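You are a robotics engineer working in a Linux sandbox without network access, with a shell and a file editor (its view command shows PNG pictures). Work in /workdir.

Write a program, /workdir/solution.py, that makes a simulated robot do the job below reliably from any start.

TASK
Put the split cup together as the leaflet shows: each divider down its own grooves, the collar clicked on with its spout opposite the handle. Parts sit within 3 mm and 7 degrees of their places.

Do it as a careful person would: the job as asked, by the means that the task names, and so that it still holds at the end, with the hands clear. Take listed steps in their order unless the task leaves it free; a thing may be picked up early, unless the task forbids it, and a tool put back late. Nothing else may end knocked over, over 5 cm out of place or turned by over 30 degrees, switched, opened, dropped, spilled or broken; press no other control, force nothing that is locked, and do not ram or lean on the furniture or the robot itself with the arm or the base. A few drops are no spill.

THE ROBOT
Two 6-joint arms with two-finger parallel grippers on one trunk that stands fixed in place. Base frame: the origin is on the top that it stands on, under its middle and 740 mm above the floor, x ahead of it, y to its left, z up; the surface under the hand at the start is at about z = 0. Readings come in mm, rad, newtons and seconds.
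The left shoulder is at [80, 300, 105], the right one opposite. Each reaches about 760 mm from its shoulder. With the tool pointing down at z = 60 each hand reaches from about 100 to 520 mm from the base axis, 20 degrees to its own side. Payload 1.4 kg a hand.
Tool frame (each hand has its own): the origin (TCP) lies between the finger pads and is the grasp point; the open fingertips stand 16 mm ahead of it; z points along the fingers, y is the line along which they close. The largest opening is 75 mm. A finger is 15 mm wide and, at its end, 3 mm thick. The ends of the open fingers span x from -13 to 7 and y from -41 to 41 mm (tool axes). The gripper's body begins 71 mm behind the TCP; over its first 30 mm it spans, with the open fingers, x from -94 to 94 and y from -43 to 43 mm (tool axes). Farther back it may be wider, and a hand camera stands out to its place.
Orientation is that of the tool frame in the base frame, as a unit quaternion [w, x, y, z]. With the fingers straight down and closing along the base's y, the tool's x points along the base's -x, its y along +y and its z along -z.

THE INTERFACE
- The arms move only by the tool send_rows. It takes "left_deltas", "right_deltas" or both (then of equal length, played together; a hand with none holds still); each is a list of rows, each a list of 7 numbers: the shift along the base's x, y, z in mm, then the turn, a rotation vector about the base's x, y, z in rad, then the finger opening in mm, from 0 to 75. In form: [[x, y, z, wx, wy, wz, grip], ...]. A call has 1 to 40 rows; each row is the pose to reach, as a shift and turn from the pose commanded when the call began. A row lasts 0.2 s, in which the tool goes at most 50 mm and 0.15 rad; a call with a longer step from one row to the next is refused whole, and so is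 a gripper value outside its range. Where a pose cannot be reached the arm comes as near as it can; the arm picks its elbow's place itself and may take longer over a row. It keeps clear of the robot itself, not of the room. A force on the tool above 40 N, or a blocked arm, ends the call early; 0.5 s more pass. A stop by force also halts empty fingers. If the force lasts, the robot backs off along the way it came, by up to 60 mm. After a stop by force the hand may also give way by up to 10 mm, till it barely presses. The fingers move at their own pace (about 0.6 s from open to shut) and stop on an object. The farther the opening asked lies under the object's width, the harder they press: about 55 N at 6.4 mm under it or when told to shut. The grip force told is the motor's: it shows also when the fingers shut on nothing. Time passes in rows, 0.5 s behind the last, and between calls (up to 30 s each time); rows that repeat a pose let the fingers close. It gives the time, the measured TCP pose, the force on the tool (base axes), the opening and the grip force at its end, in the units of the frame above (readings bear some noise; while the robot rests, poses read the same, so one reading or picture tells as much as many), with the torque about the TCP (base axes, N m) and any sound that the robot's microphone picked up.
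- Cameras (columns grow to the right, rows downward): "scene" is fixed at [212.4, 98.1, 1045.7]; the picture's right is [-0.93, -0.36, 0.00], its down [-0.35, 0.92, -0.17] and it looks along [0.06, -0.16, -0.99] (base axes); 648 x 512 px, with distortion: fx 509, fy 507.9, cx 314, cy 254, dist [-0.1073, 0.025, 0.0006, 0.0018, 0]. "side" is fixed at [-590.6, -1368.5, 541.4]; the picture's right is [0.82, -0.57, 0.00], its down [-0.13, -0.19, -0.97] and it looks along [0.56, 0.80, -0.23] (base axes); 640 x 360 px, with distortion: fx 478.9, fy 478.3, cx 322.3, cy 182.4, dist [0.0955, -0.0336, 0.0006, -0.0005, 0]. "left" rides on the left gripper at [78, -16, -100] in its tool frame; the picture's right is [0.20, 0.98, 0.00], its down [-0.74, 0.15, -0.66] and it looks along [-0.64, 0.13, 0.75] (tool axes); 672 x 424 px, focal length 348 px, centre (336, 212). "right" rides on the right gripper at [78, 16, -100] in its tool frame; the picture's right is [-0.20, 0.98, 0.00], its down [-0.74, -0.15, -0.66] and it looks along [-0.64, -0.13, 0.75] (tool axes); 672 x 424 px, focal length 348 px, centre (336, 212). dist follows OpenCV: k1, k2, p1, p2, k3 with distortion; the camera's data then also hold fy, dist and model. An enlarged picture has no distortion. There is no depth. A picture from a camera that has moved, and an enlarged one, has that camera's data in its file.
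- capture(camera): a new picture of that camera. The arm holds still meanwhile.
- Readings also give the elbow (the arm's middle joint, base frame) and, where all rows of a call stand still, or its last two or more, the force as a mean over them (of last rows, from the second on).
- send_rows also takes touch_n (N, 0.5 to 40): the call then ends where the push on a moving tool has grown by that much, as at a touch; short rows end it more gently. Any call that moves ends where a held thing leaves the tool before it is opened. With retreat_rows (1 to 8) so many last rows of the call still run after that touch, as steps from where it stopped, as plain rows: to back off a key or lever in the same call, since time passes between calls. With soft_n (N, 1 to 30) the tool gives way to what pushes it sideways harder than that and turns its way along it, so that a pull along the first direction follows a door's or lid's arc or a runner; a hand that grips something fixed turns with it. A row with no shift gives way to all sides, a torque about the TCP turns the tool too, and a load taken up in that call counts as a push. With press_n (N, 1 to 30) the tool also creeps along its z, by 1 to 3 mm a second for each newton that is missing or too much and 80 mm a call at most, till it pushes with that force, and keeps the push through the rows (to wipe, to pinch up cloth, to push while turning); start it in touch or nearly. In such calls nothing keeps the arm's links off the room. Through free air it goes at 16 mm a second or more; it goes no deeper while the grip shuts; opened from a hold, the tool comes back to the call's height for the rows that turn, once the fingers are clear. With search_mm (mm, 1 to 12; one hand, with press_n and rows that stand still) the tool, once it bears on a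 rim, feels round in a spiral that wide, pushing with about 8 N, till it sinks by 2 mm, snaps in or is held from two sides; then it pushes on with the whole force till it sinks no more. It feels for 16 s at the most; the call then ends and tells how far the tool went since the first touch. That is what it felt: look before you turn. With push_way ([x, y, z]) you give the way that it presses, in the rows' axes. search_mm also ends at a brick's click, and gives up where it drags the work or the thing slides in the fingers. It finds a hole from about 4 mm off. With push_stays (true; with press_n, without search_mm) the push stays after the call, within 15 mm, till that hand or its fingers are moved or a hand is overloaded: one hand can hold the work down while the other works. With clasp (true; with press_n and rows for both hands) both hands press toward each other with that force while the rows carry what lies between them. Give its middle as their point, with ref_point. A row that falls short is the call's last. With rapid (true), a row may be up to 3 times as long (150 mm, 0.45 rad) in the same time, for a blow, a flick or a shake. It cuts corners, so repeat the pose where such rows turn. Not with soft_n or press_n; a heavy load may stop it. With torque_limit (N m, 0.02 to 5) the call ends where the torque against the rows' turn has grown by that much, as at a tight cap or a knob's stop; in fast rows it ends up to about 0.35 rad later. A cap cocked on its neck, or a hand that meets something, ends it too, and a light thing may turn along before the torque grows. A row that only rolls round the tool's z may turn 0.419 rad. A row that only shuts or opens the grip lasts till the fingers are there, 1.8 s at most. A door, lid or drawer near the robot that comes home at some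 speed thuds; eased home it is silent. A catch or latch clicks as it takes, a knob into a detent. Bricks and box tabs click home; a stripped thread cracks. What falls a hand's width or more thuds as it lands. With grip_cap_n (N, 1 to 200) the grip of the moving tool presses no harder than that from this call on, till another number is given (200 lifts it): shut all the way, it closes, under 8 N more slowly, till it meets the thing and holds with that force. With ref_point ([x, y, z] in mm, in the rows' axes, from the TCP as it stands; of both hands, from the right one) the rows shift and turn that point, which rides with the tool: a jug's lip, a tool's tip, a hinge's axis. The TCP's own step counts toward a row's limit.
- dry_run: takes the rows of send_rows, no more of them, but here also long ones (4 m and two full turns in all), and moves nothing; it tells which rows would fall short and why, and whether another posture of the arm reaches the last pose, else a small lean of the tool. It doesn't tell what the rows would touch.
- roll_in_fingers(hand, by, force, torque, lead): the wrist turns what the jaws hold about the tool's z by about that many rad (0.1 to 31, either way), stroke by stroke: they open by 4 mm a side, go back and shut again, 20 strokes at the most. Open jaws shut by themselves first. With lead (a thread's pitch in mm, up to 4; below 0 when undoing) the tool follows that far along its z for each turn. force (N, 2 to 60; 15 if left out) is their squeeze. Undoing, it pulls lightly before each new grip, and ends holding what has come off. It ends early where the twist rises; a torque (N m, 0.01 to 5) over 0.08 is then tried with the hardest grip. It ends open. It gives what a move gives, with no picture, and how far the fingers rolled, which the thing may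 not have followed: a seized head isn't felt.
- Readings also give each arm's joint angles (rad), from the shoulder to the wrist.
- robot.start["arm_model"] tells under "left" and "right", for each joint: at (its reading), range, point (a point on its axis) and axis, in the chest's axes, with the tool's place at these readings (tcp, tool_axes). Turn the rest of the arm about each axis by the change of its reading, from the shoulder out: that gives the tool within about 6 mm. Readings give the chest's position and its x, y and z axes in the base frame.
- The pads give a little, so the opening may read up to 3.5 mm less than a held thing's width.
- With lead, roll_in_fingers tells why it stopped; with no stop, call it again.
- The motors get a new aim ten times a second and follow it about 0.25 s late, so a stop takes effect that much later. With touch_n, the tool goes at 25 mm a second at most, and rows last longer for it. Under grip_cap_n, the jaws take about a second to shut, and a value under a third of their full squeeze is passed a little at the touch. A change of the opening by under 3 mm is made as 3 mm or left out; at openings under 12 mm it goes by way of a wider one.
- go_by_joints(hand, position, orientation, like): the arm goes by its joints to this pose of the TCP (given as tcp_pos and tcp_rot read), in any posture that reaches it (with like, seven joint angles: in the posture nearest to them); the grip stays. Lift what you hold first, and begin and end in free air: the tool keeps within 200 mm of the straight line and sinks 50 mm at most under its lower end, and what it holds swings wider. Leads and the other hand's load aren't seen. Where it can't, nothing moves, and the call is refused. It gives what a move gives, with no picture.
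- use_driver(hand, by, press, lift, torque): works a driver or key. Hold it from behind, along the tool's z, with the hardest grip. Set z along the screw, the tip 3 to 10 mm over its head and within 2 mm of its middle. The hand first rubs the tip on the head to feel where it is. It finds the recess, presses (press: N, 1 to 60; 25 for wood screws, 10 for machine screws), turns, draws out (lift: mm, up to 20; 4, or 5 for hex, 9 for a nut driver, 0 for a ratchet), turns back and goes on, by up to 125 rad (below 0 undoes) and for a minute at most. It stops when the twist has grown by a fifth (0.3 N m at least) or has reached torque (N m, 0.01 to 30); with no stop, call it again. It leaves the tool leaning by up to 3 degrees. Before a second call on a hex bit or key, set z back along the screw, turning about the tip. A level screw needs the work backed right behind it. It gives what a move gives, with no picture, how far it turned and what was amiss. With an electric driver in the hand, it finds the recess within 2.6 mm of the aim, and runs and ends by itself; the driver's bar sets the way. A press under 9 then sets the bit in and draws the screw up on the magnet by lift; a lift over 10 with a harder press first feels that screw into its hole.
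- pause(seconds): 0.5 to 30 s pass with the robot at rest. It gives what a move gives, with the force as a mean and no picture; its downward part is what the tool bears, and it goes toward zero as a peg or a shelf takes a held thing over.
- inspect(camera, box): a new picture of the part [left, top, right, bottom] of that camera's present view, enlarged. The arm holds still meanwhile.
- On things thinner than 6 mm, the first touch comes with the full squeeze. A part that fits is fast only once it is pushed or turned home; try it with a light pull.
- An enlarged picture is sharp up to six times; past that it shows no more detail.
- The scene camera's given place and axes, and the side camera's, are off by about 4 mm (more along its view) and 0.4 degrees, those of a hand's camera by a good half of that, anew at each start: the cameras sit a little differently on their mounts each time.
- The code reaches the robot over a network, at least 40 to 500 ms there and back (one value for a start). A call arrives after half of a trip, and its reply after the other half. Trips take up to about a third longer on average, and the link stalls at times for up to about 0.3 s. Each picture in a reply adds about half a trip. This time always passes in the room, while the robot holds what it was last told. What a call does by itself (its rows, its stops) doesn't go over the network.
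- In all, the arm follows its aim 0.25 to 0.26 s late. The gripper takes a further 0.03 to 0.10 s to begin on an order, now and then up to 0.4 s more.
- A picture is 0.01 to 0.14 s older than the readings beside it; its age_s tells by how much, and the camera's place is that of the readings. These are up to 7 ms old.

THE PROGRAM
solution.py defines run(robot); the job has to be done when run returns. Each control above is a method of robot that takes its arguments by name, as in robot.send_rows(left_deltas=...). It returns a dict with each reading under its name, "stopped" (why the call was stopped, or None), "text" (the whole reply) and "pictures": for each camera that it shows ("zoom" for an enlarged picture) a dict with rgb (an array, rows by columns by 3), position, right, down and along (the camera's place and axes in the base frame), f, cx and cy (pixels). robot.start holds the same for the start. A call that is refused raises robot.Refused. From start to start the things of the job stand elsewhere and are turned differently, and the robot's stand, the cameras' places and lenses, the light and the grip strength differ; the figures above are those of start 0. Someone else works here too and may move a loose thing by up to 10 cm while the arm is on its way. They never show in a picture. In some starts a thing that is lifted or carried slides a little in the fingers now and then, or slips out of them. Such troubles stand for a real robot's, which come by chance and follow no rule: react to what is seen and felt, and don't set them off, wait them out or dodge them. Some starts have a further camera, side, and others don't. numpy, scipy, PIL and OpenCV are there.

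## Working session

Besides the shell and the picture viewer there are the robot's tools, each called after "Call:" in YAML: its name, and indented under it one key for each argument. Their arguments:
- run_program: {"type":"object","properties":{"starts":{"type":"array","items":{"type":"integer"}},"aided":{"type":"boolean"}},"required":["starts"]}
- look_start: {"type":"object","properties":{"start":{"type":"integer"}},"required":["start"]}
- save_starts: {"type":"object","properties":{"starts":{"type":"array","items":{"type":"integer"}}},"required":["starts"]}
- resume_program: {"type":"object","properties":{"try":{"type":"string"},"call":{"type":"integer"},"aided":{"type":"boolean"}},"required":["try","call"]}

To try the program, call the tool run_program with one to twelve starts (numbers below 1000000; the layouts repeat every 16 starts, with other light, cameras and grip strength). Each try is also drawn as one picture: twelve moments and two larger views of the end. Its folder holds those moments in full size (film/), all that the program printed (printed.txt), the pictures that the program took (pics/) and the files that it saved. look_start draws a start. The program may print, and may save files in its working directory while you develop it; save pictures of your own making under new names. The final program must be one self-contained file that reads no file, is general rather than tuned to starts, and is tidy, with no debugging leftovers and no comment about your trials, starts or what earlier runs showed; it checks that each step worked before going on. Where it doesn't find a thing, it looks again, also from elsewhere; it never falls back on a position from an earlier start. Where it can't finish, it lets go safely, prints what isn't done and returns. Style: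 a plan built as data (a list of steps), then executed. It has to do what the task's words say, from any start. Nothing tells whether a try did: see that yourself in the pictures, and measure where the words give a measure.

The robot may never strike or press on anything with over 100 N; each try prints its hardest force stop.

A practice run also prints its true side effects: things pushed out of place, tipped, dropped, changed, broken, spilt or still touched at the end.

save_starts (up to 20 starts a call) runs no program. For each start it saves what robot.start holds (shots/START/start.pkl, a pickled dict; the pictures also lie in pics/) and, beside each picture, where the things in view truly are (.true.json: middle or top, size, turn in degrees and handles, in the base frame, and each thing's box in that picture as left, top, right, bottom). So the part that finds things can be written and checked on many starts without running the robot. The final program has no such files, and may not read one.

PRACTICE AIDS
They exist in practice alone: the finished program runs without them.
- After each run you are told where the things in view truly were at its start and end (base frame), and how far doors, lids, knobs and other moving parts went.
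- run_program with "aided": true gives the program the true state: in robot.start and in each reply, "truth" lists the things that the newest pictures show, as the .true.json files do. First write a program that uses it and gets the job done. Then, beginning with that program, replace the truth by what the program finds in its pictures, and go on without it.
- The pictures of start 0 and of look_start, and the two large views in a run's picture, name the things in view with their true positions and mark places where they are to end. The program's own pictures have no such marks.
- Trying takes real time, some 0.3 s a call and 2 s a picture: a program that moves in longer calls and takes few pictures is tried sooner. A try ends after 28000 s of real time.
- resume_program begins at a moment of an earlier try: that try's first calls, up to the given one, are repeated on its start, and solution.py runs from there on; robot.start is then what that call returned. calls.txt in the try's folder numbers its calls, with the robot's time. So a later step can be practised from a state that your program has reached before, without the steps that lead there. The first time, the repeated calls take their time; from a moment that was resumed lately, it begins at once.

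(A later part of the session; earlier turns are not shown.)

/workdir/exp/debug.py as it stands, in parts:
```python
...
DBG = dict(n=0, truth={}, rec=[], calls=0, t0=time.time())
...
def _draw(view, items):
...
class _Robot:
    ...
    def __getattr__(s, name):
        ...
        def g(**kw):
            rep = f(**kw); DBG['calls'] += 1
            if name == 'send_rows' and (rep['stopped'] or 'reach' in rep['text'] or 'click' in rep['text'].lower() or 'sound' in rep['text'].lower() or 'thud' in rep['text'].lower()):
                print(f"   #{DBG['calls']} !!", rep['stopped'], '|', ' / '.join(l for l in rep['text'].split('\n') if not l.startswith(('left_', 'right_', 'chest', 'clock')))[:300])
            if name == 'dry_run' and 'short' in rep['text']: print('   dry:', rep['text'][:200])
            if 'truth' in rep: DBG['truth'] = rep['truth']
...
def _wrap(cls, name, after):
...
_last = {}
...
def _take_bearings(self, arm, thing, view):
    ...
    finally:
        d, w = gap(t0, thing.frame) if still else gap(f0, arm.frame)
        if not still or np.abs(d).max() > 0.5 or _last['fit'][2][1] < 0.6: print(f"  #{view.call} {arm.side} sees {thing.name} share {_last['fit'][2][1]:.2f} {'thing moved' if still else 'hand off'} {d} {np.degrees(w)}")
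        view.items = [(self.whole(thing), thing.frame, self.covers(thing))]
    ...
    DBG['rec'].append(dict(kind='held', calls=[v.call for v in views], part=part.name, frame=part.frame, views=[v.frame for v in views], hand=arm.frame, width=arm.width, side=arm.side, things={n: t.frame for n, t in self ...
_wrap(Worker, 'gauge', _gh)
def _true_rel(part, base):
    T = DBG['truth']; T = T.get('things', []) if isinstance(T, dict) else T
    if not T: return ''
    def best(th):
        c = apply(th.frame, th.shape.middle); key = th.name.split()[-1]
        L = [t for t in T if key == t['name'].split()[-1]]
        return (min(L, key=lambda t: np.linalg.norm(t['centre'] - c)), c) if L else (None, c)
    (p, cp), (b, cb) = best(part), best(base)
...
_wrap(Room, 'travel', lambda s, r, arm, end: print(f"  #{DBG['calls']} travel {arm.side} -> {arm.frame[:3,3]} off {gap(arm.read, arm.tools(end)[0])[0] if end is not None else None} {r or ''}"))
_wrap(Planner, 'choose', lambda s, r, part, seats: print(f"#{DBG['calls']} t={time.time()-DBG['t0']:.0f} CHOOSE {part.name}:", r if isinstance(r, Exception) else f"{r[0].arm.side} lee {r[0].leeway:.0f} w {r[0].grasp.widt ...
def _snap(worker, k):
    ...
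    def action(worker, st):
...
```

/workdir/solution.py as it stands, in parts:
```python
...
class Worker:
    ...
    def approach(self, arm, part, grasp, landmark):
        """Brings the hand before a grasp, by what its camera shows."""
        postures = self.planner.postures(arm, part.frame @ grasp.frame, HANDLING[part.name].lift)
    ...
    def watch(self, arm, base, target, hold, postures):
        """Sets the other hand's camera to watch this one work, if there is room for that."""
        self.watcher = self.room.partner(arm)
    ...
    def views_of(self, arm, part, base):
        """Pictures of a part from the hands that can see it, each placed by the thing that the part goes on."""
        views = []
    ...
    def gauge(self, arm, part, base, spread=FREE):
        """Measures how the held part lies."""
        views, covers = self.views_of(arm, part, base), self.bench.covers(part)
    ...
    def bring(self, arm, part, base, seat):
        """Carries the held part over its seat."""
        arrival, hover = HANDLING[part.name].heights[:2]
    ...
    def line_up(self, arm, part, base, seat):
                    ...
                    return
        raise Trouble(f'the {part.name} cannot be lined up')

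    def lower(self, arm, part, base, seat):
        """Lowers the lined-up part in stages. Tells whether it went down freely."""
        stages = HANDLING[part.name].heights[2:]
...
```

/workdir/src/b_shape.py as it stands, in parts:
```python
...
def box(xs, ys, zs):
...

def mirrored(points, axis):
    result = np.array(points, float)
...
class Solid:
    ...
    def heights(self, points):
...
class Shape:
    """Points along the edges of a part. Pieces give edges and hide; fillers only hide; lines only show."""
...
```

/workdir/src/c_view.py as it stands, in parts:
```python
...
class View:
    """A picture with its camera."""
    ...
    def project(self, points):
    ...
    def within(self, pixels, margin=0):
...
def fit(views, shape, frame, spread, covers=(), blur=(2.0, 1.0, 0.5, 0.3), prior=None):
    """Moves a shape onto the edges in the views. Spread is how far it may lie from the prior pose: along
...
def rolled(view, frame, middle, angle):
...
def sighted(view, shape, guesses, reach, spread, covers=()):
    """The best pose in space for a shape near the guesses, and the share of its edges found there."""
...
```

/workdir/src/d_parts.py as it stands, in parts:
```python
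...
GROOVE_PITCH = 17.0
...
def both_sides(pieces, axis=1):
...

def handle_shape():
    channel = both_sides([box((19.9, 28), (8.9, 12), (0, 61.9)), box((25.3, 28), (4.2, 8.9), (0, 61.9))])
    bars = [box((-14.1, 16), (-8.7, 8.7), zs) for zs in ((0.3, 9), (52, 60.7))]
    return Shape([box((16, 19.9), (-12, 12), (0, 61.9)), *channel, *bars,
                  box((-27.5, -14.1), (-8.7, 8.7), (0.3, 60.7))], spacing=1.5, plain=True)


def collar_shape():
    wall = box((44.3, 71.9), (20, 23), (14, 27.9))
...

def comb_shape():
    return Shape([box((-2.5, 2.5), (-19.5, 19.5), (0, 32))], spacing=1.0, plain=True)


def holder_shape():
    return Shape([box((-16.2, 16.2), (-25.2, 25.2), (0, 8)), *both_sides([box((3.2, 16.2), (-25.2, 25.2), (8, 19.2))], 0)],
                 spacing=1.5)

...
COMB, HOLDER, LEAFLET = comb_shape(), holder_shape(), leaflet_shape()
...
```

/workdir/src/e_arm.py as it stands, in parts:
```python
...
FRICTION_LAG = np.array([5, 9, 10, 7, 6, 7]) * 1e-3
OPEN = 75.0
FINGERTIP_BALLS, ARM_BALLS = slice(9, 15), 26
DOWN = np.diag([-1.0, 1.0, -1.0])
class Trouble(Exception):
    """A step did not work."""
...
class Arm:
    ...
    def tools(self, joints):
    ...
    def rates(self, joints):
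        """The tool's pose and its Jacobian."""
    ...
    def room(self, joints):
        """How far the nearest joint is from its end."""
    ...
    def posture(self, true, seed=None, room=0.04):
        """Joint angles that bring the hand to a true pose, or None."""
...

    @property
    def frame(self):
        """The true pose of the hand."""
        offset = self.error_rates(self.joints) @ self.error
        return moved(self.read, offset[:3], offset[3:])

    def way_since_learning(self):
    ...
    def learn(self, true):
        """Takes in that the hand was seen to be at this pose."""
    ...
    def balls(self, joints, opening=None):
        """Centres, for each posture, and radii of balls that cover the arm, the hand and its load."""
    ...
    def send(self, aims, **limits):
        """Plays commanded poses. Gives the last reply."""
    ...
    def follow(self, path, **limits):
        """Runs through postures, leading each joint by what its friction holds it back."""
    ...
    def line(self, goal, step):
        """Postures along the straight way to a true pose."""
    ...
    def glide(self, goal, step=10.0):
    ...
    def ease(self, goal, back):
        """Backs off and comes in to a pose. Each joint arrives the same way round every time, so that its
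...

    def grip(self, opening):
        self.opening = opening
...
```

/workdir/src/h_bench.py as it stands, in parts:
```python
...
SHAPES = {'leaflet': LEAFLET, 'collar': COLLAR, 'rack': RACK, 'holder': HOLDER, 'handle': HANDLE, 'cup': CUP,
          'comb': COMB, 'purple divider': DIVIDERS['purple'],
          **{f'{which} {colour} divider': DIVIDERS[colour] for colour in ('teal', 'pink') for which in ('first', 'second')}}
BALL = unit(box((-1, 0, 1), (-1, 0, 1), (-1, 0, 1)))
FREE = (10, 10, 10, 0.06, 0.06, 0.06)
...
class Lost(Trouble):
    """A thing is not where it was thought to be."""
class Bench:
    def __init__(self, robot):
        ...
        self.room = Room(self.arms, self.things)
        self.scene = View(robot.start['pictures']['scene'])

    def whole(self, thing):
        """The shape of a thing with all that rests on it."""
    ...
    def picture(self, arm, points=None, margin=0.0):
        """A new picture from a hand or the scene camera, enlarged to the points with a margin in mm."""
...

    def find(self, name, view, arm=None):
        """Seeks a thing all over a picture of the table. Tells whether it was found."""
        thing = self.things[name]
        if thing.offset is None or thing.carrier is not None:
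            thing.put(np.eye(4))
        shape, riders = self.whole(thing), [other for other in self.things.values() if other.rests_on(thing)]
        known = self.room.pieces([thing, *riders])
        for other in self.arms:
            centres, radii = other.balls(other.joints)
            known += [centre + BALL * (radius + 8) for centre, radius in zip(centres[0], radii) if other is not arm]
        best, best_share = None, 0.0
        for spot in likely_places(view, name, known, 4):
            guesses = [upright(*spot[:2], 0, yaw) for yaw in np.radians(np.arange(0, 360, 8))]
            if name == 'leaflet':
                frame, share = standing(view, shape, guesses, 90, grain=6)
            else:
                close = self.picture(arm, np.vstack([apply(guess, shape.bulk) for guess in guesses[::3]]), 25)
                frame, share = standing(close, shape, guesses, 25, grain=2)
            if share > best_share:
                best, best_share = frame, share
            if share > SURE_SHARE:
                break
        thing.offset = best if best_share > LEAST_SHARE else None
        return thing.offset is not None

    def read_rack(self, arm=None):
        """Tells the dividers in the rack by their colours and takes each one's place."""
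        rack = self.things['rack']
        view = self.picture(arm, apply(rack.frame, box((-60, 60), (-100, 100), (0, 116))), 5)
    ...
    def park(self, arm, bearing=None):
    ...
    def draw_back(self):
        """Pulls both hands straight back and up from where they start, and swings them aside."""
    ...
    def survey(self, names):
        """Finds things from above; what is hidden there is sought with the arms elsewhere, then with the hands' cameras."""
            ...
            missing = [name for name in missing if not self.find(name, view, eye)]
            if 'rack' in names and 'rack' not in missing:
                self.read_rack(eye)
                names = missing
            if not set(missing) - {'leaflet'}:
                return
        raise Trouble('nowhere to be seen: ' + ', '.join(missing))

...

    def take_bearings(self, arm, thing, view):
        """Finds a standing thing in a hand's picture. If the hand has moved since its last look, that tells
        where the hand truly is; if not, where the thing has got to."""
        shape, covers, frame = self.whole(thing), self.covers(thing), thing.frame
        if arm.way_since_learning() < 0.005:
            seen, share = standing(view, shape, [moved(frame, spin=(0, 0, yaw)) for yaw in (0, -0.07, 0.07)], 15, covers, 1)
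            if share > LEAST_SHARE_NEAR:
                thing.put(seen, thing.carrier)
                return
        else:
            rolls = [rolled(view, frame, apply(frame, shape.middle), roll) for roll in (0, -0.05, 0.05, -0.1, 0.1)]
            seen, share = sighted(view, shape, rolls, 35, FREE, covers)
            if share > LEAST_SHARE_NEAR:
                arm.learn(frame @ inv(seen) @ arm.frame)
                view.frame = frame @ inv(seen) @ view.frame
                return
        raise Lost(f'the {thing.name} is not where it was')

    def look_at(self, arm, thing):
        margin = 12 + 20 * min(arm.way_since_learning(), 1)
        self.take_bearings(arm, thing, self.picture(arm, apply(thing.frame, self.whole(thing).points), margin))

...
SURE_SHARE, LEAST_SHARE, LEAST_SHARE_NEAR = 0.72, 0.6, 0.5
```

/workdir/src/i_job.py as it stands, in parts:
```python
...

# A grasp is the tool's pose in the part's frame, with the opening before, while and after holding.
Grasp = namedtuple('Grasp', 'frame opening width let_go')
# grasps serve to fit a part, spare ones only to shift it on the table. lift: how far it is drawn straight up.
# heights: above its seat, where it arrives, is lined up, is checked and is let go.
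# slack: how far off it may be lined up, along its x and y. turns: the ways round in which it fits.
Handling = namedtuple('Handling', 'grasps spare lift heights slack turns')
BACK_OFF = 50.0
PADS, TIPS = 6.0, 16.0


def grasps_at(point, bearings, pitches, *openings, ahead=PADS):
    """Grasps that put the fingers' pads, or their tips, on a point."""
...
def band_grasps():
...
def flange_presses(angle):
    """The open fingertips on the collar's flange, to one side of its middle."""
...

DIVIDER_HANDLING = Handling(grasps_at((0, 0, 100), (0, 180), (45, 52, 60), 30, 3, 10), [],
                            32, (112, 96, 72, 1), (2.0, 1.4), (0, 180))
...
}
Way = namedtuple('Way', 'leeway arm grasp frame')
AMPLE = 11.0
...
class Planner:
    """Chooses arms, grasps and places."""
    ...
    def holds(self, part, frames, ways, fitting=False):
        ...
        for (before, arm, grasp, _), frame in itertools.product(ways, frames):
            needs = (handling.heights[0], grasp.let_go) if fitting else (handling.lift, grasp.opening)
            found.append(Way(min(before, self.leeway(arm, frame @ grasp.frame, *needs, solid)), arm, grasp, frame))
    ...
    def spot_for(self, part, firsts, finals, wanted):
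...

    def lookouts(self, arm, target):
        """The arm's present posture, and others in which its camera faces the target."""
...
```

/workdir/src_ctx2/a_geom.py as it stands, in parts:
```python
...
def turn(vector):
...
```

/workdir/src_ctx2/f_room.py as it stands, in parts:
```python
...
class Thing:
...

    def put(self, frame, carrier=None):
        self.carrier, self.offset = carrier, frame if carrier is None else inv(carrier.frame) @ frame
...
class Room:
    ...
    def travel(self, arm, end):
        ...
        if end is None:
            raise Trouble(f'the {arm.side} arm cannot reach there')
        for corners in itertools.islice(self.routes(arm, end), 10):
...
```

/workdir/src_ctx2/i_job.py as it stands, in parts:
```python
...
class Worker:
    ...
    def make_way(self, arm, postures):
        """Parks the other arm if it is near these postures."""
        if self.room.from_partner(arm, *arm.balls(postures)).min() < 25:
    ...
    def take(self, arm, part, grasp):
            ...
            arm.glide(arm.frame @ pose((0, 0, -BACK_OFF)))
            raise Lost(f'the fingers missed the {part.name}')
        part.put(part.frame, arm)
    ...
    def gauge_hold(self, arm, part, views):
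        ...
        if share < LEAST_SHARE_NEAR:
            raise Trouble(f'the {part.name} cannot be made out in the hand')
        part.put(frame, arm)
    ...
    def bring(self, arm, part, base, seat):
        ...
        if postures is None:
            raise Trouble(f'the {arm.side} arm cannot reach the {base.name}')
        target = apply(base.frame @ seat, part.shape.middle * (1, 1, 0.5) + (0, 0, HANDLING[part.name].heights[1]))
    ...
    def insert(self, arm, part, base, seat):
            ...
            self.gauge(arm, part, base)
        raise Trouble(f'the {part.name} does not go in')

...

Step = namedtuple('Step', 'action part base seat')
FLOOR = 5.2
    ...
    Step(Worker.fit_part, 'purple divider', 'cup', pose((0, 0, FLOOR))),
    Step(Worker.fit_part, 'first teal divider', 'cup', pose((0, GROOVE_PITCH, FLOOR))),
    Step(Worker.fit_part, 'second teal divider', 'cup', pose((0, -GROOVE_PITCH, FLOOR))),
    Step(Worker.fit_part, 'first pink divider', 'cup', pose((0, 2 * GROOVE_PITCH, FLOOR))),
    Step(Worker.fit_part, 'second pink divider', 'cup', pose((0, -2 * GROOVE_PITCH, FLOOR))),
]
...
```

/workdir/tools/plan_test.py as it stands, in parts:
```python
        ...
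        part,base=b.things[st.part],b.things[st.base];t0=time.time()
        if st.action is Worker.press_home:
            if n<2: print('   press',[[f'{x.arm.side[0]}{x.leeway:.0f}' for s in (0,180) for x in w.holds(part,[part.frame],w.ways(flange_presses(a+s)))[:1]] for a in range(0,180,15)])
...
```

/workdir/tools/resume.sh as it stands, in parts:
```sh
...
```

View /workdir/v/m.png

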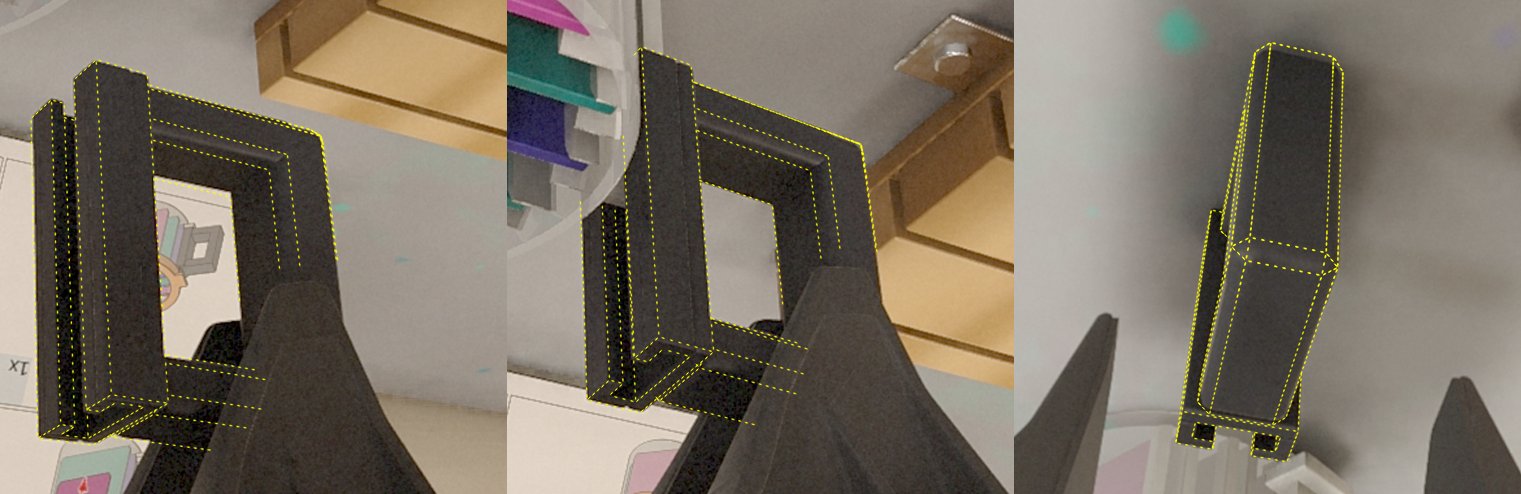

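```bash
cd /workdir; python3 - <<'E'
s=open('src/b_shape.py').read()
s=s.replace('''def mirrored(''','''def bevelled(xs, ys, zs, bevel):
    low, high = np.array([xs, ys, zs], float).T
    return np.vstack([box(*zip(low + bevel * (1 - axis), high - bevel * (1 - axis))) for axis in np.eye(3)])


def mirrored(''')
open('src/b_shape.py','w').write(s)

s=open('src/d_parts.py').read()
a=s.index('def handle_shape');b=s.index('def collar_shape')
s=s[:a]+'''def handle_shape():
    channel = both_sides([box((19.9, 28), (8.9, 12), (1.2, 63.4)), box((25.3, 28), (4.2, 8.9), (1.2, 63.4))])
    bars = [bevelled((-28, 19.8), (-9.15, 9.15), zs, 2.5) for zs in ((0, 11.1), (52.7, 63.5))]
    return Shape([box((17.2, 19.9), (-12, 12), (1.2, 63.4)), *channel, *bars,
                  bevelled((-28, -13.7), (-9.15, 9.15), (0, 63.5), 2.5)], spacing=1.5, plain=True)


'''+s[b:]
a=s.index('def comb_shape');b=s.index('def holder_shape')
s=s[:a]+'''def comb_shape():
    tooth = np.vstack([box((-2.5, 2.5), (-2.5, 2.5), (2.9, 12.3)), box((-1.25, 1.25), (-1.25, 1.25), (0,))])
    return Shape([box((-2.5, 2.5), (-19, 19), (12.3, 31.8)), *[tooth + (0, 8.55 * k, 0) for k in range(-2, 3)]],
                 spacing=1.0, plain=True)


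'''+s[b:]
open('src/d_parts.py','w').write(s)

s=open('src/e_arm.py').read()
s=s.replace("OPEN = 75.0","STIFFNESS = np.array([80, 80, 80, 35, 10, 10]) * 1e3\nOPEN = 75.0")
s=s.replace('''    def grip(self''','''    def press(self, forces):
        """Pushes straight down with the fingertips, harder and harder until something snaps. Tells whether it did.
        Each joint is aimed off by what it gives under that load, so that the tips do not skid."""
        down = np.array([0, 0, -1.0])
        give = self.rates(self.joints)[1].T @ np.r_[down, np.cross(TIPS * self.read[:3, 2], down)] / STIFFNESS
        rest, last, snapped = self.joints + self.bias, 0.0, False
        for force in forces:
            reply = self.send(self.tools(rest + np.outer([*np.linspace(last, force, 4)[1:], force], give)))
            last, snapped = 0.0 if reply['stopped'] else force, 'snap' in reply.get('heard', '')
            if snapped or reply['stopped'] or self.force[2] > 33:
                break
        self.send(self.tools(rest + np.outer(np.linspace(last, 0, 6), give)))
        return snapped

    def grip(self''')
s=s.replace("OPEN = 75.0","OPEN = 75.0\nPADS, TIPS = 6.0, 16.0")
open('src/e_arm.py','w').write(s)

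s=open('src/h_bench.py').read()
a=s.index('    def find(self');b=s.index('    def read_rack')
s=s[:a]+'''    def find(self, name, view, arm=None):
        """Seeks a thing around where it last was, then all over a picture of the table. Tells whether it was found."""
        thing = self.things[name]
        riders = [other for other in self.things.values() if other.rests_on(thing)]
        shape, known = self.whole(thing) if riders else thing.shape, self.room.pieces([thing, *riders])
        for other in self.arms:
            centres, radii = other.balls(other.joints)
            known += [centre + BALL * (radius + 8) for centre, radius in zip(centres[0], radii) if other is not arm]
        spots = [(spot, 25) for spot in likely_places(view, name, known, 4)]
        if thing.offset is not None:
            spots = [(thing.frame[:3, 3], 25), (thing.frame[:3, 3], 110), *spots]
        best, best_share = None, 0.0
        for spot, reach in spots:
            guesses = [upright(*spot[:2], 0, yaw) for yaw in np.radians(np.arange(0, 360, 8))]
            if name == 'leaflet':
                frame, share = standing(view, shape, guesses, reach + 65, grain=6)
            else:
                close = self.picture(arm, np.vstack([apply(guess, shape.bulk) for guess in guesses[::3]]), reach)
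                frame, share = standing(close, shape, guesses, reach, grain=2)
            if share > best_share:
                best, best_share = frame, share
            if share > SURE_SHARE:
                break
        if best_share > LEAST_SHARE:
            thing.put(best)
        return best_share > LEAST_SHARE

'''+s[b:]
a=s.index('    def take_bearings');b=s.index('    def look_at')
s=s[:a]+'''    def take_bearings(self, arm, thing, view):
        """Finds a standing thing in a hand's picture. If the hand has moved since its last look, that tells
        where the hand truly is; if not, where the thing has got to."""
        shape, covers, frame = self.whole(thing), self.covers(thing), thing.frame
        if arm.way_since_learning() < 0.005:
            seen, share = standing(view, shape, [moved(frame, spin=(0, 0, yaw)) for yaw in (0, -0.07, 0.07)], 15, covers, 1)
            if share > LEAST_SHARE_NEAR:
                thing.ground.put(seen @ inv(frame) @ thing.ground.frame)
                return
        else:
            rolls = [rolled(view, frame, apply(frame, shape.middle), roll) for roll in (0, -0.05, 0.05, -0.1, 0.1)]
            seen, share = sighted(view, shape, rolls, 35, FREE, covers)
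            true = frame @ inv(seen) @ arm.frame
            shift, spin = gap(arm.frame, true)
            doubt = 1.0 if thing.ground in self.unchecked and arm.learned_at is not None else 2.0
            if share > LEAST_SHARE_NEAR and np.linalg.norm(shift) < 20 * doubt and np.linalg.norm(spin) < 0.09 * doubt:
                arm.learn(true)
                return
        raise Lost(f'the {thing.name} is not where it was')

'''+s[b:]
s=s.replace("        self.scene = View(robot.start['pictures']['scene'])\n","        self.scene = View(robot.start['pictures']['scene'])\n        self.unchecked = {self.things[name] for name in LOOSE}\n")
s=s.replace("BALL = unit(","LOOSE = ('leaflet', 'collar', 'handle', 'cup')\nBALL = unit(")
s=s.replace('''            if 'rack' in names and 'rack' not in missing:
                self.read_rack(eye)
                names = missing
''','''            if 'rack' in names and 'rack' not in missing:
                self.read_rack(eye)
            if 'holder' in names and 'holder' not in missing:
                self.things['comb'].put(self.things['holder'].frame @ pose((0, 0, 8)), self.things['holder'])
            names = missing
''')
open('src/h_bench.py','w').write(s)

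s=open('src/f_room.py').read()
s=s.replace('''    def put(self''','''    @property
    def ground(self):
        """The lowest of the things that carry this one."""
        return self.carrier.ground if isinstance(self.carrier, Thing) else self

    def put(self''')
open('src/f_room.py','w').write(s)

s=open('src/i_job.py').read()
a=s.index('# A grasp is');b=s.index('def grasps_at')
s=s[:a]+'''# A grasp is the tool's pose in the part's frame, with the opening before, while and after holding.
Grasp = namedtuple('Grasp', 'frame opening width let_go')
# grasps serve to fit a part, spare ones only to shift it on the table. turns: the ways round in which it fits.
# heights: above its seat, where it arrives, is lined up, is checked and is let go.
# guides: its points that enter first; slack: how far off they may be lined up, along its x and y.
# own_look: whether the holding hand's camera can see it and its seat.
Handling = namedtuple('Handling', 'grasps spare turns heights guides slack own_look')
BACK_OFF, LIFT = 50.0, 31.0


'''+s[b:]
a=s.index('DIVIDER_HANDLING =');b=s.index('Way = namedtuple')
s=s[:a]+'''DIVIDER_HANDLING = Handling(grasps_at((0, 0, 100), (0, 180), (45, 52, 60), 30, 3, 10), [], (0, 180),
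                            (112, 96, 72, 1), box((-45, 45), (0,), (0,)), (2.0, 1.4), False)
HANDLING = {
    **{name: DIVIDER_HANDLING for name in SHAPES if 'divider' in name},
    'handle': Handling(grasps_at((-20, 0, 49), (0, 180), (0, 15, 30, 45), 50, 18, 40), [], (0,),
                       (100, 80, 66, 48, 0), box((23,), (-8, 8), (0,)), (0.9, 1.8), False),
    'collar': Handling(grasps_at((63, 0, 22), (180, 0), (0, 12, 24, 36), 72, 46, 65), band_grasps(), (0,),
                       (40, 15, 1.5), box((-53, 53), (0,), (0,)), (1.6, 1.6), True),
    'comb': Handling(grasps_at((0, 0, 25), (90, -90), (0, 12, 25, 40), 30, 5, 16), [], (0, 180),
                     (40, 19, 7, 0), box((0,), (-17, 17), (0,)), (1.8, 1.0), True),
}
'''+s[b:]
s=s.replace("else (handling.lift, grasp.opening)","else (LIFT, grasp.opening)")
s=s.replace('''    def lookouts(self''','''    def onward(self, part, seats, way):
        """The same for a part that is held already."""
        held = [way._replace(leeway=AMPLE, grasp=way.grasp._replace(frame=inv(part.offset)))]
        direct = self.holds(part, seats, held, fitting=True)
        if direct:
            return direct[0], True
        finals = self.holds(part, seats, self.ways(HANDLING[part.name].grasps), fitting=True)[:3]
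        way = self.spot_for(part, held, finals, 2) if part.stands else None
        if way is None:
            raise Trouble(f'the {part.name} cannot be brought to its place')
        return way, False

    def presses(self, collar):
        """Ways to press on the collar's flange, the handiest first."""
        ways = [way for angle in range(0, 360, 30)
                for way in self.holds(collar, [collar.frame], self.ways(flange_presses(angle)))[:1]]
        return sorted(ways, key=lambda way: np.linalg.norm((way.frame @ way.grasp.frame)[:2, 3] - way.arm.base) - 30 * way.leeway)

    def lookouts(self''')
s=s.replace("if part.stands else None","if part.name in LOOSE else None")
open('src/i_job.py','w').write(s)
E
cat > src/j_work.py <<'E'
# ---------------------------------------------------------------- the work

IN_HAND = (0.4, 0.4, 0.4, 0.004, 0.004, 0.004)
ATTEMPTS = 5


class Worker:
    def __init__(self, bench):
        self.bench, self.room, self.planner = bench, bench.room, Planner(bench.room)
        self.watcher = self.way = None

    # -- taking and leaving

    def make_way(self, arm, postures):
        """Parks the other arm if it is near these postures."""
        if postures is None:
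            raise Trouble(f'the {arm.side} arm cannot reach there')
        if self.room.from_partner(arm, *arm.balls(postures)).min() < 25:
            self.bench.park(self.room.partner(arm))

    def approach(self, arm, part, grasp):
        """Brings the hand before a grasp, by what its camera shows."""
        postures = self.planner.postures(arm, part.frame @ grasp.frame, LIFT)
        self.make_way(arm, postures)
        arm.opening = grasp.opening
        self.room.travel(arm, postures[0])
        for _ in range(3):
            self.bench.look_at(arm, part.ground)
            before = part.frame @ grasp.frame @ pose((0, 0, -BACK_OFF))
            if np.linalg.norm(gap(arm.frame, before)[0]) < 6:
                break
            arm.glide(before)

    @staticmethod
    def hold(arm, part, frame):
        part.put(frame, arm)
        arm.load = apply(part.offset, part.shape.points[::len(part.shape.points) // 70])

    def take(self, arm, part, grasp):
        self.approach(arm, part, grasp)
        hold = part.frame @ grasp.frame
        top = apply(part.carrier.frame, part.carrier.shape.bulk)[:, 2].max() if part.carrier else 0
        lift = max(top + 12 - part.frame[2, 3], LIFT)
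        arm.glide(hold @ pose((0, 0, -20)))
        for _ in range(3):
            arm.glide(hold, 7)
            if np.linalg.norm(gap(arm.frame, hold)[0]) < 2:
                break
        arm.grip(0)
        if abs(arm.width - grasp.width) > 3.5 or arm.width < 0.5:
            arm.grip(grasp.opening)
            arm.glide(arm.frame @ pose((0, 0, -BACK_OFF)))
            raise Lost(f'the fingers missed the {part.name}')
        self.hold(arm, part, part.frame)
        arm.glide(moved(arm.frame, (0, 0, lift)), 6)

    @staticmethod
    def let_go(arm, part, grasp, frame, carrier=None):
        arm.load = arm.load[:0]
        arm.grip(grasp.let_go)
        part.put(frame, carrier)
        arm.glide(arm.frame @ pose((0, 0, -BACK_OFF)), 8)

    def set_down(self, arm, part, grasp, spot):
        postures = self.planner.postures(arm, spot @ inv(part.offset), LIFT)
        self.make_way(arm, postures)
        self.room.travel(arm, postures[-1])
        arm.glide(moved(spot, (0, 0, 12)) @ inv(part.offset), 7)
        arm.follow(arm.line(moved(spot, (0, 0, -5)) @ inv(part.offset), 2), touch_n=12)
        self.let_go(arm, part, grasp, flattened(part.frame))

    # -- measuring

    def watch(self, arm, base, target, hold, postures):
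        """Sets the other hand's camera to watch this one work, if there is room for that."""
        self.watcher = self.room.partner(arm)
        lookout = self.planner.lookout(self.watcher, target, hold, postures)
        if lookout is None:
            self.watcher = None
            self.make_way(arm, postures)
            return
        if lookout is not self.watcher.joints:
            self.watcher.opening = OPEN
            self.room.travel(self.watcher, lookout)
        self.bench.look_at(self.watcher, base)

    def views_of(self, arm, part, base):
        """Pictures of a part from the hands that can see it, each placed by the thing that the part goes on."""
        eyes = [self.watcher] if self.watcher else []
        lens = self.bench.lens(arm)
        if not eyes or HANDLING[part.name].own_look and lens.within(lens.project(apply(base.frame, base.shape.points))).mean() > 0.6:
            eyes.append(arm)
        for eye in eyes:
            self.bench.look_at(eye, base)
        return [self.bench.picture(eye, apply(part.frame, part.shape.bulk), 18) for eye in eyes]

    def gauge(self, arm, part, base, spread=FREE):
        """Measures how the held part lies."""
        views, covers = self.views_of(arm, part, base), self.bench.covers(part)
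        if len(views) > 1 or part.shape is COMB:
            spread = IN_HAND
        guesses = [arm.frame @ pose((0, 0, PADS), turn((0, angle, 0))) @ pose((0, 0, -PADS)) @ part.offset
                   for angle in (0, -0.08, 0.08, -0.17, 0.17, -0.3, 0.3)]
        frame, share = sighted(views[0], part.shape, guesses, 22, spread, covers)
        if len(views) > 1:
            for view in views[::-1]:
                frame, _ = sighted(view, part.shape, [frame], 10, spread, covers)
            frame, share = fit(views, part.shape, frame, FREE, covers)
        if share < LEAST_SHARE_NEAR:
            raise Trouble(f'the {part.name} cannot be made out in the hand')
        self.hold(arm, part, frame)

    @staticmethod
    def miss(part, seat, height):
        """How far the part is off its line over the seat, in units of its slack, and how far above a height."""
        handling = HANDLING[part.name]
        off = apply(inv(seat) @ part.frame, handling.guides) - handling.guides
        return np.linalg.norm(off[:, :2] / handling.slack, axis=1).max(), off[:, 2].mean() - height

    def check_seated(self, arm, part, base):
        seat, view = part.frame, self.views_of(arm, part, base)[0]
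        frame, share = sighted(view, part.shape, [seat], 12, IN_HAND, self.bench.covers(part))
        top = part.shape.middle * (1, 1, 2)
        return apply(inv(seat) @ frame, top) - top, share

    # -- fitting

    def bring(self, arm, part, base, seat):
        """Carries the held part over its seat."""
        arrival, hover = HANDLING[part.name].heights[:2]
        hold = base.frame @ seat @ inv(part.offset)
        postures = self.planner.postures(arm, hold, arrival)
        if postures is None:
            raise Trouble(f'the {arm.side} arm cannot reach the {base.name}')
        self.watch(arm, base, apply(base.frame @ seat, part.shape.middle * (1, 1, 0.5) + (0, 0, hover)), hold, postures)
        self.room.travel(arm, arm.posture(moved(base.frame @ seat @ inv(part.offset), (0, 0, arrival))))
        self.gauge(arm, part, base)

    def line_up(self, arm, part, base, seat):
        hover = HANDLING[part.name].heights[1]
        for attempt in range(16):
            arm.ease(base.frame @ seat @ pose((0, 0, hover + 2 * (attempt == 0))) @ inv(part.offset), (0, 0, 15))
            allowed = 1 + 0.04 * attempt
            if self.miss(part, base.frame @ seat, hover)[0] < allowed or attempt == 0:
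                self.gauge(arm, part, base)
                if self.miss(part, base.frame @ seat, hover)[0] < allowed:
                    return
        raise Trouble(f'the {part.name} cannot be lined up')

    def lower(self, arm, part, base, seat):
        """Lowers the lined-up part in stages. Tells whether it went down freely."""
        stages = HANDLING[part.name].heights[2:]
        for height in stages:
            arm.follow(arm.line(base.frame @ seat @ pose((0, 0, height)) @ inv(part.offset), 3), touch_n=15)
            if height != stages[-1] or len(stages) == 1:
                self.gauge(arm, part, base, IN_HAND)
            aside, above = self.miss(part, base.frame @ seat, height)
            if above > 4 or aside > 3:
                return False
        return True

    def draw_out(self, arm, part, seat):
        below = -self.miss(part, seat, HANDLING[part.name].heights[0])[1]
        arm.follow(arm.line(moved(arm.frame, (0, 0, below)), 5))

    def insert(self, arm, part, base, seat):
        for _ in range(4):
            try:
                self.line_up(arm, part, base, seat)
                if self.lower(arm, part, base, seat):
                    return
            except Trouble:
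                self.draw_out(arm, part, base.frame @ seat)
                raise
            self.draw_out(arm, part, base.frame @ seat)
            self.gauge(arm, part, base)
        raise Trouble(f'the {part.name} does not go in')

    def fit_part(self, step):
        """Takes a part to its seat, by way of a spot on the table where no one grasp will do."""
        part, base = self.bench.things[step.part], self.bench.things[step.base]
        for _ in range(4):
            seats = [base.frame @ step.seat @ upright(0, 0, 0, np.radians(angle)) for angle in HANDLING[part.name].turns]
            held = part.carrier in self.room.arms
            self.way, final = self.planner.onward(part, seats, self.way) if held else self.planner.choose(part, seats)
            _, arm, grasp, target = self.way
            seat = inv(base.frame) @ target
            if not held:
                self.take(arm, part, grasp)
            if final:
                self.bring(arm, part, base, seat)
                self.insert(arm, part, base, seat)
                self.let_go(arm, part, grasp, base.frame @ seat, base)
                self.check_seated(arm, part, base)
                return
            self.set_down(arm, part, grasp, target)
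        raise Trouble(f'the {part.name} cannot be taken the right way')

    def click_on(self, step):
        """Presses on the collar's flange with the open fingertips until it is heard to snap."""
        part, base = self.bench.things[step.part], self.bench.things[step.base]
        ways = self.planner.presses(part)
        for _, arm, grasp, _ in ways[::max(len(ways) // 3, 1)]:
            self.approach(arm, part, grasp)
            arm.glide(moved(part.frame @ grasp.frame, (0, 0, 20)))
            for _ in range(4):
                arm.ease(moved(part.frame @ grasp.frame, (0, 0, 7)), (0, 0, 12))
                if np.linalg.norm(gap(arm.frame, part.frame @ grasp.frame)[0][:2]) < 2:
                    break
            arm.follow(arm.line(part.frame @ grasp.frame, 2))
            snapped = arm.press((12, 20, 25, 29, 33))
            arm.glide(moved(arm.frame, (0, 0, 30)))
            if snapped:
                part.put(base.frame @ step.seat, base)
                return
        raise Trouble(f'the {part.name} does not click on')

    # -- going through the plan

    def regroup(self):
        """Gets the arms out of the way and finds the loose things anew."""
        for part in self.bench.things.values():
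            arm = part.carrier
            if arm in self.room.arms and arm.width < 0.5:
                arm.load = arm.load[:0]
                part.put(flattened(part.frame))
                if part.name not in LOOSE:
                    raise Trouble(f'the {part.name} has fallen')
        self.bench.survey([name for name in LOOSE if self.bench.things[name].carrier is None])

    def carry_out(self, step):
        for attempt in range(ATTEMPTS):
            try:
                return step.action(self, step)
            except Trouble as trouble:
                if attempt == ATTEMPTS - 1:
                    raise
                print(f'Trying again: {trouble}.')
                self.regroup()

    def finish(self):
        for arm in self.room.arms:
            self.bench.park(arm)


Step = namedtuple('Step', 'action part base seat')
FLOOR = 5.2
PLAN = [
    Step(Worker.fit_part, 'purple divider', 'cup', pose((0, 0, FLOOR))),
    Step(Worker.fit_part, 'first teal divider', 'cup', pose((0, GROOVE_PITCH, FLOOR))),
    Step(Worker.fit_part, 'second teal divider', 'cup', pose((0, -GROOVE_PITCH, FLOOR))),
    Step(Worker.fit_part, 'first pink divider', 'cup', pose((0, 2 * GROOVE_PITCH, FLOOR))),
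    Step(Worker.fit_part, 'second pink divider', 'cup', pose((0, -2 * GROOVE_PITCH, FLOOR))),
    Step(Worker.fit_part, 'handle', 'cup', pose((-82.75, 0, 18.8))),
    Step(Worker.fit_part, 'collar', 'cup', pose((0, 0, 86.2))),
    Step(Worker.click_on, 'collar', 'cup', pose((0, 0, 84.9))),
    Step(Worker.fit_part, 'comb', 'collar', pose((62, 0, 14))),
]


def run(robot):
    bench = Bench(robot)
    worker = Worker(bench)
    bench.draw_back()
    bench.survey(list(LOOKS))
    for step in PLAN:
        worker.carry_out(step)
    worker.finish()


E
python3 - <<'E'
s=open('/workdir/exp/debug.py').read()
s=s.replace("(rep['stopped'] or 'reach' in rep['text'] or 'click' in rep['text'].lower() or 'sound' in rep['text'].lower() or 'thud' in rep['text'].lower())","(rep['stopped'] or 'reach' in rep['text'] or rep.get('heard'))")
s=s.replace("""rep['stopped'], '|', ' / '.join(l for l in rep['text'].split('\\n') if not l.startswith(('left_', 'right_', 'chest', 'clock')))[:300])""","""' / '.join(l for l in rep['text'].split('\\n') if not l.startswith(('left', 'right', 'chest', 'clock', 'stops so')))[:200])""")
s=s.replace("_wrap(Worker, 'gauge', _gh)","""_wrap(Worker, 'gauge', _gh)
def _cs(self, r, arm, part, base):
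    print('  SEATED', part.name, r, _true_rel(part, base))
    if not isinstance(r, Exception):
        v = _last['views'][0]; cv2.imwrite(f'o{v.call:03d}.jpg', _draw(v, [(part.shape, _last['fit'][2][0], self.bench.covers(part))]))
        DBG['rec'].append(dict(kind='seated', calls=[v.call], part=part.name, views=[v.frame], hands=[(a.frame, a.width) for a in self.room.arms], things={n: t.frame for n, t in self.bench.things.items() if t.offset is not None}))
_wrap(Worker, 'check_seated', _cs)
_wrap(Arm, 'press', lambda s, r, f: print('  press', s.side, r))""")
s=s.replace("        d, w = gap(t0, thing.frame) if still else gap(f0, arm.frame)","        d, w = gap(t0, thing.frame) if still else gap(f0, arm.frame)\n        if not still: view.frame = arm.frame @ inv(f0) @ view.frame")
s=s.replace("_wrap(Planner, 'choose', lambda s, r, part, seats:","for _n in ('choose', 'onward'): _wrap(Planner, _n, lambda s, r, part, *a:")
open('/workdir/exp/debug.py','w').write(s)
s=open('/workdir/tools/plan_test.py').read()
a=s.index("        if st.action is");b=s.index("        seats=")
s=s[:a]+"""        if st.action is Worker.click_on:
            if n<2: print('   press',[f'{x.arm.side[0]}{x.leeway:.0f} p{np.degrees(np.arccos(-x.grasp.frame[2,2])):.0f} {x.grasp.frame[:2,3].round()}' for x in w.presses(part)][::4],f'{time.time()-t0:.1f}s')
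            continue
"""+s[b:]
open('/workdir/tools/plan_test.py','w').write(s)
E
python3 tools/plan_test.py 0 1 | grep -v divider; sh tools/resume.sh runs/014_start0 7
```

```text
start 0
   handle  [11] w18 right p0 b180 [210.  40.] -60 ; [11] w18 left p15 b0  eye [ 125. -132.  243.] 1.3s
   collar  [11] w46 right p12 b180  eye [125.  95. 245.] 0.9s
   press ['r11 p10 [ 18. -31.]', 'l11 p20 [-33. -19.]', 'l11 p30 [ 0. 25.]'] 1.2s
   comb  [11] w5 right p12 b90  eye [184. 145. 287.] 1.1s
start 1
   handle  [11] w18 right p0 b180 [ 214. -123.] -70 ; [11] w18 left p30 b0  eye [ 162. -327.  243.] 2.3s
   collar  [9] w13 right p38 b-145 [ 342. -403.] 40 ; [11] w46 right p12 b0  eye [325. 105. 245.] 5.8s
   press ['r11 p10 [-18. -31.]', 'r11 p10 [30.  0.]', 'r11 p10 [15. 26.]'] 1.3s
   comb  [11] w5 right p12 b-90  1.0s
runs/014_start0/state_7_243.pkl
```

Call:
resume_program:
  try: "runs/014_start0"
  call: 243
  aided: true

```text
start 0: the program ran to its end; ended at 456 s after 72 calls; force stops 0; side effects: none; picture: runs/018_start0/film.png
truly, at the start (base frame, mm): purple divider middle [399.0, 180.0, 62.0], turned -90.0 degrees; teal divider middle [357.0, 180.0, 62.0], turned -90.0 degrees; teal divider middle [441.0, 180.0, 62.0], turned -90.0 degrees; pink divider middle [273.0, 180.0, 62.0], turned -90.0 degrees; pink divider middle [315.0, 180.0, 62.0], turned -90.0 degrees; black handle middle [428.0, -196.0, 32.0], turned -55.0 degrees; flow comb middle [278.0, -350.0, 24.0], turned 0.0 degrees; spout collar middle [524.0, -347.0, 14.0], turned -130.0 degrees; split cup middle [338.0, -52.0, 48.0], turned -90.0 degrees; cup leaflet middle [652.0, 13.0, 133.0], turned -90.0 degrees
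truly, at the end (base frame, mm): purple divider middle [336.0, -60.0, 59.0], turned -90.0 degrees; teal divider middle [353.0, -61.0, 59.0], turned -89.0 degrees; teal divider middle [319.0, -60.0, 59.0], turned -90.0 degrees; pink divider middle [370.0, -60.0, 59.0], turned -89.0 degrees; pink divider middle [302.0, -62.0, 59.0], turned -90.0 degrees; black handle middle [336.0, 22.0, 51.0], turned -90.0 degrees; flow comb middle [336.0, -122.0, 115.0], turned -89.0 degrees; spout collar middle [336.0, -71.0, 99.0], turned -90.0 degrees
3 -76.5 163.8] off [ 0.1  0.1 -1. ] 
  #246 right sees cup share 0.64 hand off [ 0.8 -2.6 -4.3] [ 1.  -0.6  0.3]
  press right False
  #258 travel right -> [ 109.4 -484.   216.5] off [-0.1  0.4 -1.7] 
  #260 travel left -> [290.  -26.3 161.9] off [ 1.1 -0.4 -2. ] 
  #261 left sees cup share 0.57 hand off [ 1.4 -4.7 -1.1] [ 1.3  0.3 -0.2]
   #269 !! heard: snap
  press left True
#271 ===== STEP 8 fit_part comb
#271 t=54 CHOOSE comb: right lee 11 w 5 pitch 12 bearing 90 final True to [ 340.4 -115.7   98.8] y-89.2 t[-0. -0.]
  #273 travel right -> [ 281.  -356.5   87. ] off [0.6 0.9 0.9] 
  #274 right sees holder share 0.87 hand off [-0.3 -1.6  6.1] [-1.3  0.4  0.2]
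  #282 travel left -> [242.   52.7 227.5] off [-0.5  1.2  1. ] 
  #283 left sees collar share 0.78 hand off [-3.7  6.6  0.9] [-1.7 -0.5  0.3]
  #285 travel right -> [ 338.8 -113.6  171.3] off [-0.2 -1.5  0.8] 
  #287 right sees collar share 0.78 hand off [ 1.4  0.4 -2.7] [ 0.8 -0.1  0.3]
  held comb x2 share 0.84 tool-in-part [-1.5 -0.6 31. ] pitch 13.2 w 4.0 F [-0.4 -0.7 -0.9] REL [60.6 -0.1 52.8] y0.4 t[1.2 1.3] ERR [ 0.9 -0.4 -0.3] yaw -0.6 tilts 2,0
    #290 at 19: aside 0.7 above 0.2 [-1.3 -0.2]
  #292 right sees collar share 0.78 hand off [-0.8  1.7  0. ] [-0.3  0.2  0.2]
  held comb x2 share 0.70 tool-in-part [-1.8 -0.4 31.4] pitch 12.2 w 4.0 F [3.2 2.3 2.3] REL [59.6 -0.6 32.9] y-0.3 t[-1.  -0.5] ERR [ 0.8  0.1 -0.2] yaw -1.3 tilts 0,0
    #294 at 19: aside 1.5 above -0.1 [-2.4 -0.6]
    #295 at 19: aside 0.2 above -1.5 [0.3 0. ]
  #297 right sees collar share 0.78 hand off [ 0.3 -0.4 -0.5] [ 0.1 -0.1  0.1]
  held comb x2 share 0.70 tool-in-part [-1.7  0.  30.7] pitch 12.0 w 4.0 F [2.4 2.6 0.9] REL [62.9  0.1 31.8] y-0.0 t[-0.7 -0.4] ERR [ 0.7 -0.2 -0.3] yaw -1.0 tilts 1,0
    #299 at 19: aside 0.5 above -1.2 [0.9 0.1]
  #302 right sees collar share 0.78 hand off [-0.2  0.3  0.6] [-0.2  0.2 -0.1]
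  held comb x2 share 0.67 tool-in-part [-1.6 -0.6 31.5] pitch 11.9 w 4.0 F [2.4 2.2 2.7] REL [62.8  0.2 20.5] y0.0 t[-0.7  0.1] ERR [ 0.9 -0.1  0.5] yaw -1.0 tilts 2,0
    #304 at 7: aside 0.5 above -0.5 [0.8 0.2]
    #305 at 0: aside 0.5 above 0.4 [0.6 0.4]
  #309 right sees collar share 0.84 hand off [ 0.5 -1.5 -0.1] [ 0.1  0.  -0.2]
  SEATED comb (array([-0.1,  0.1, -0.1]), np.float64(0.7416224668770732)) ERR [ 0.7  0.5 -0.1] yaw -1.0 tilts 0,0
  #313 travel left -> [194.  432.7 216.7] off [ 0.4  1.6 -1.7] 
  #315 travel right -> [ 110.  -483.5  216.2] off [-0.7 -0.  -1.4] 
END calls 315 t=126
```

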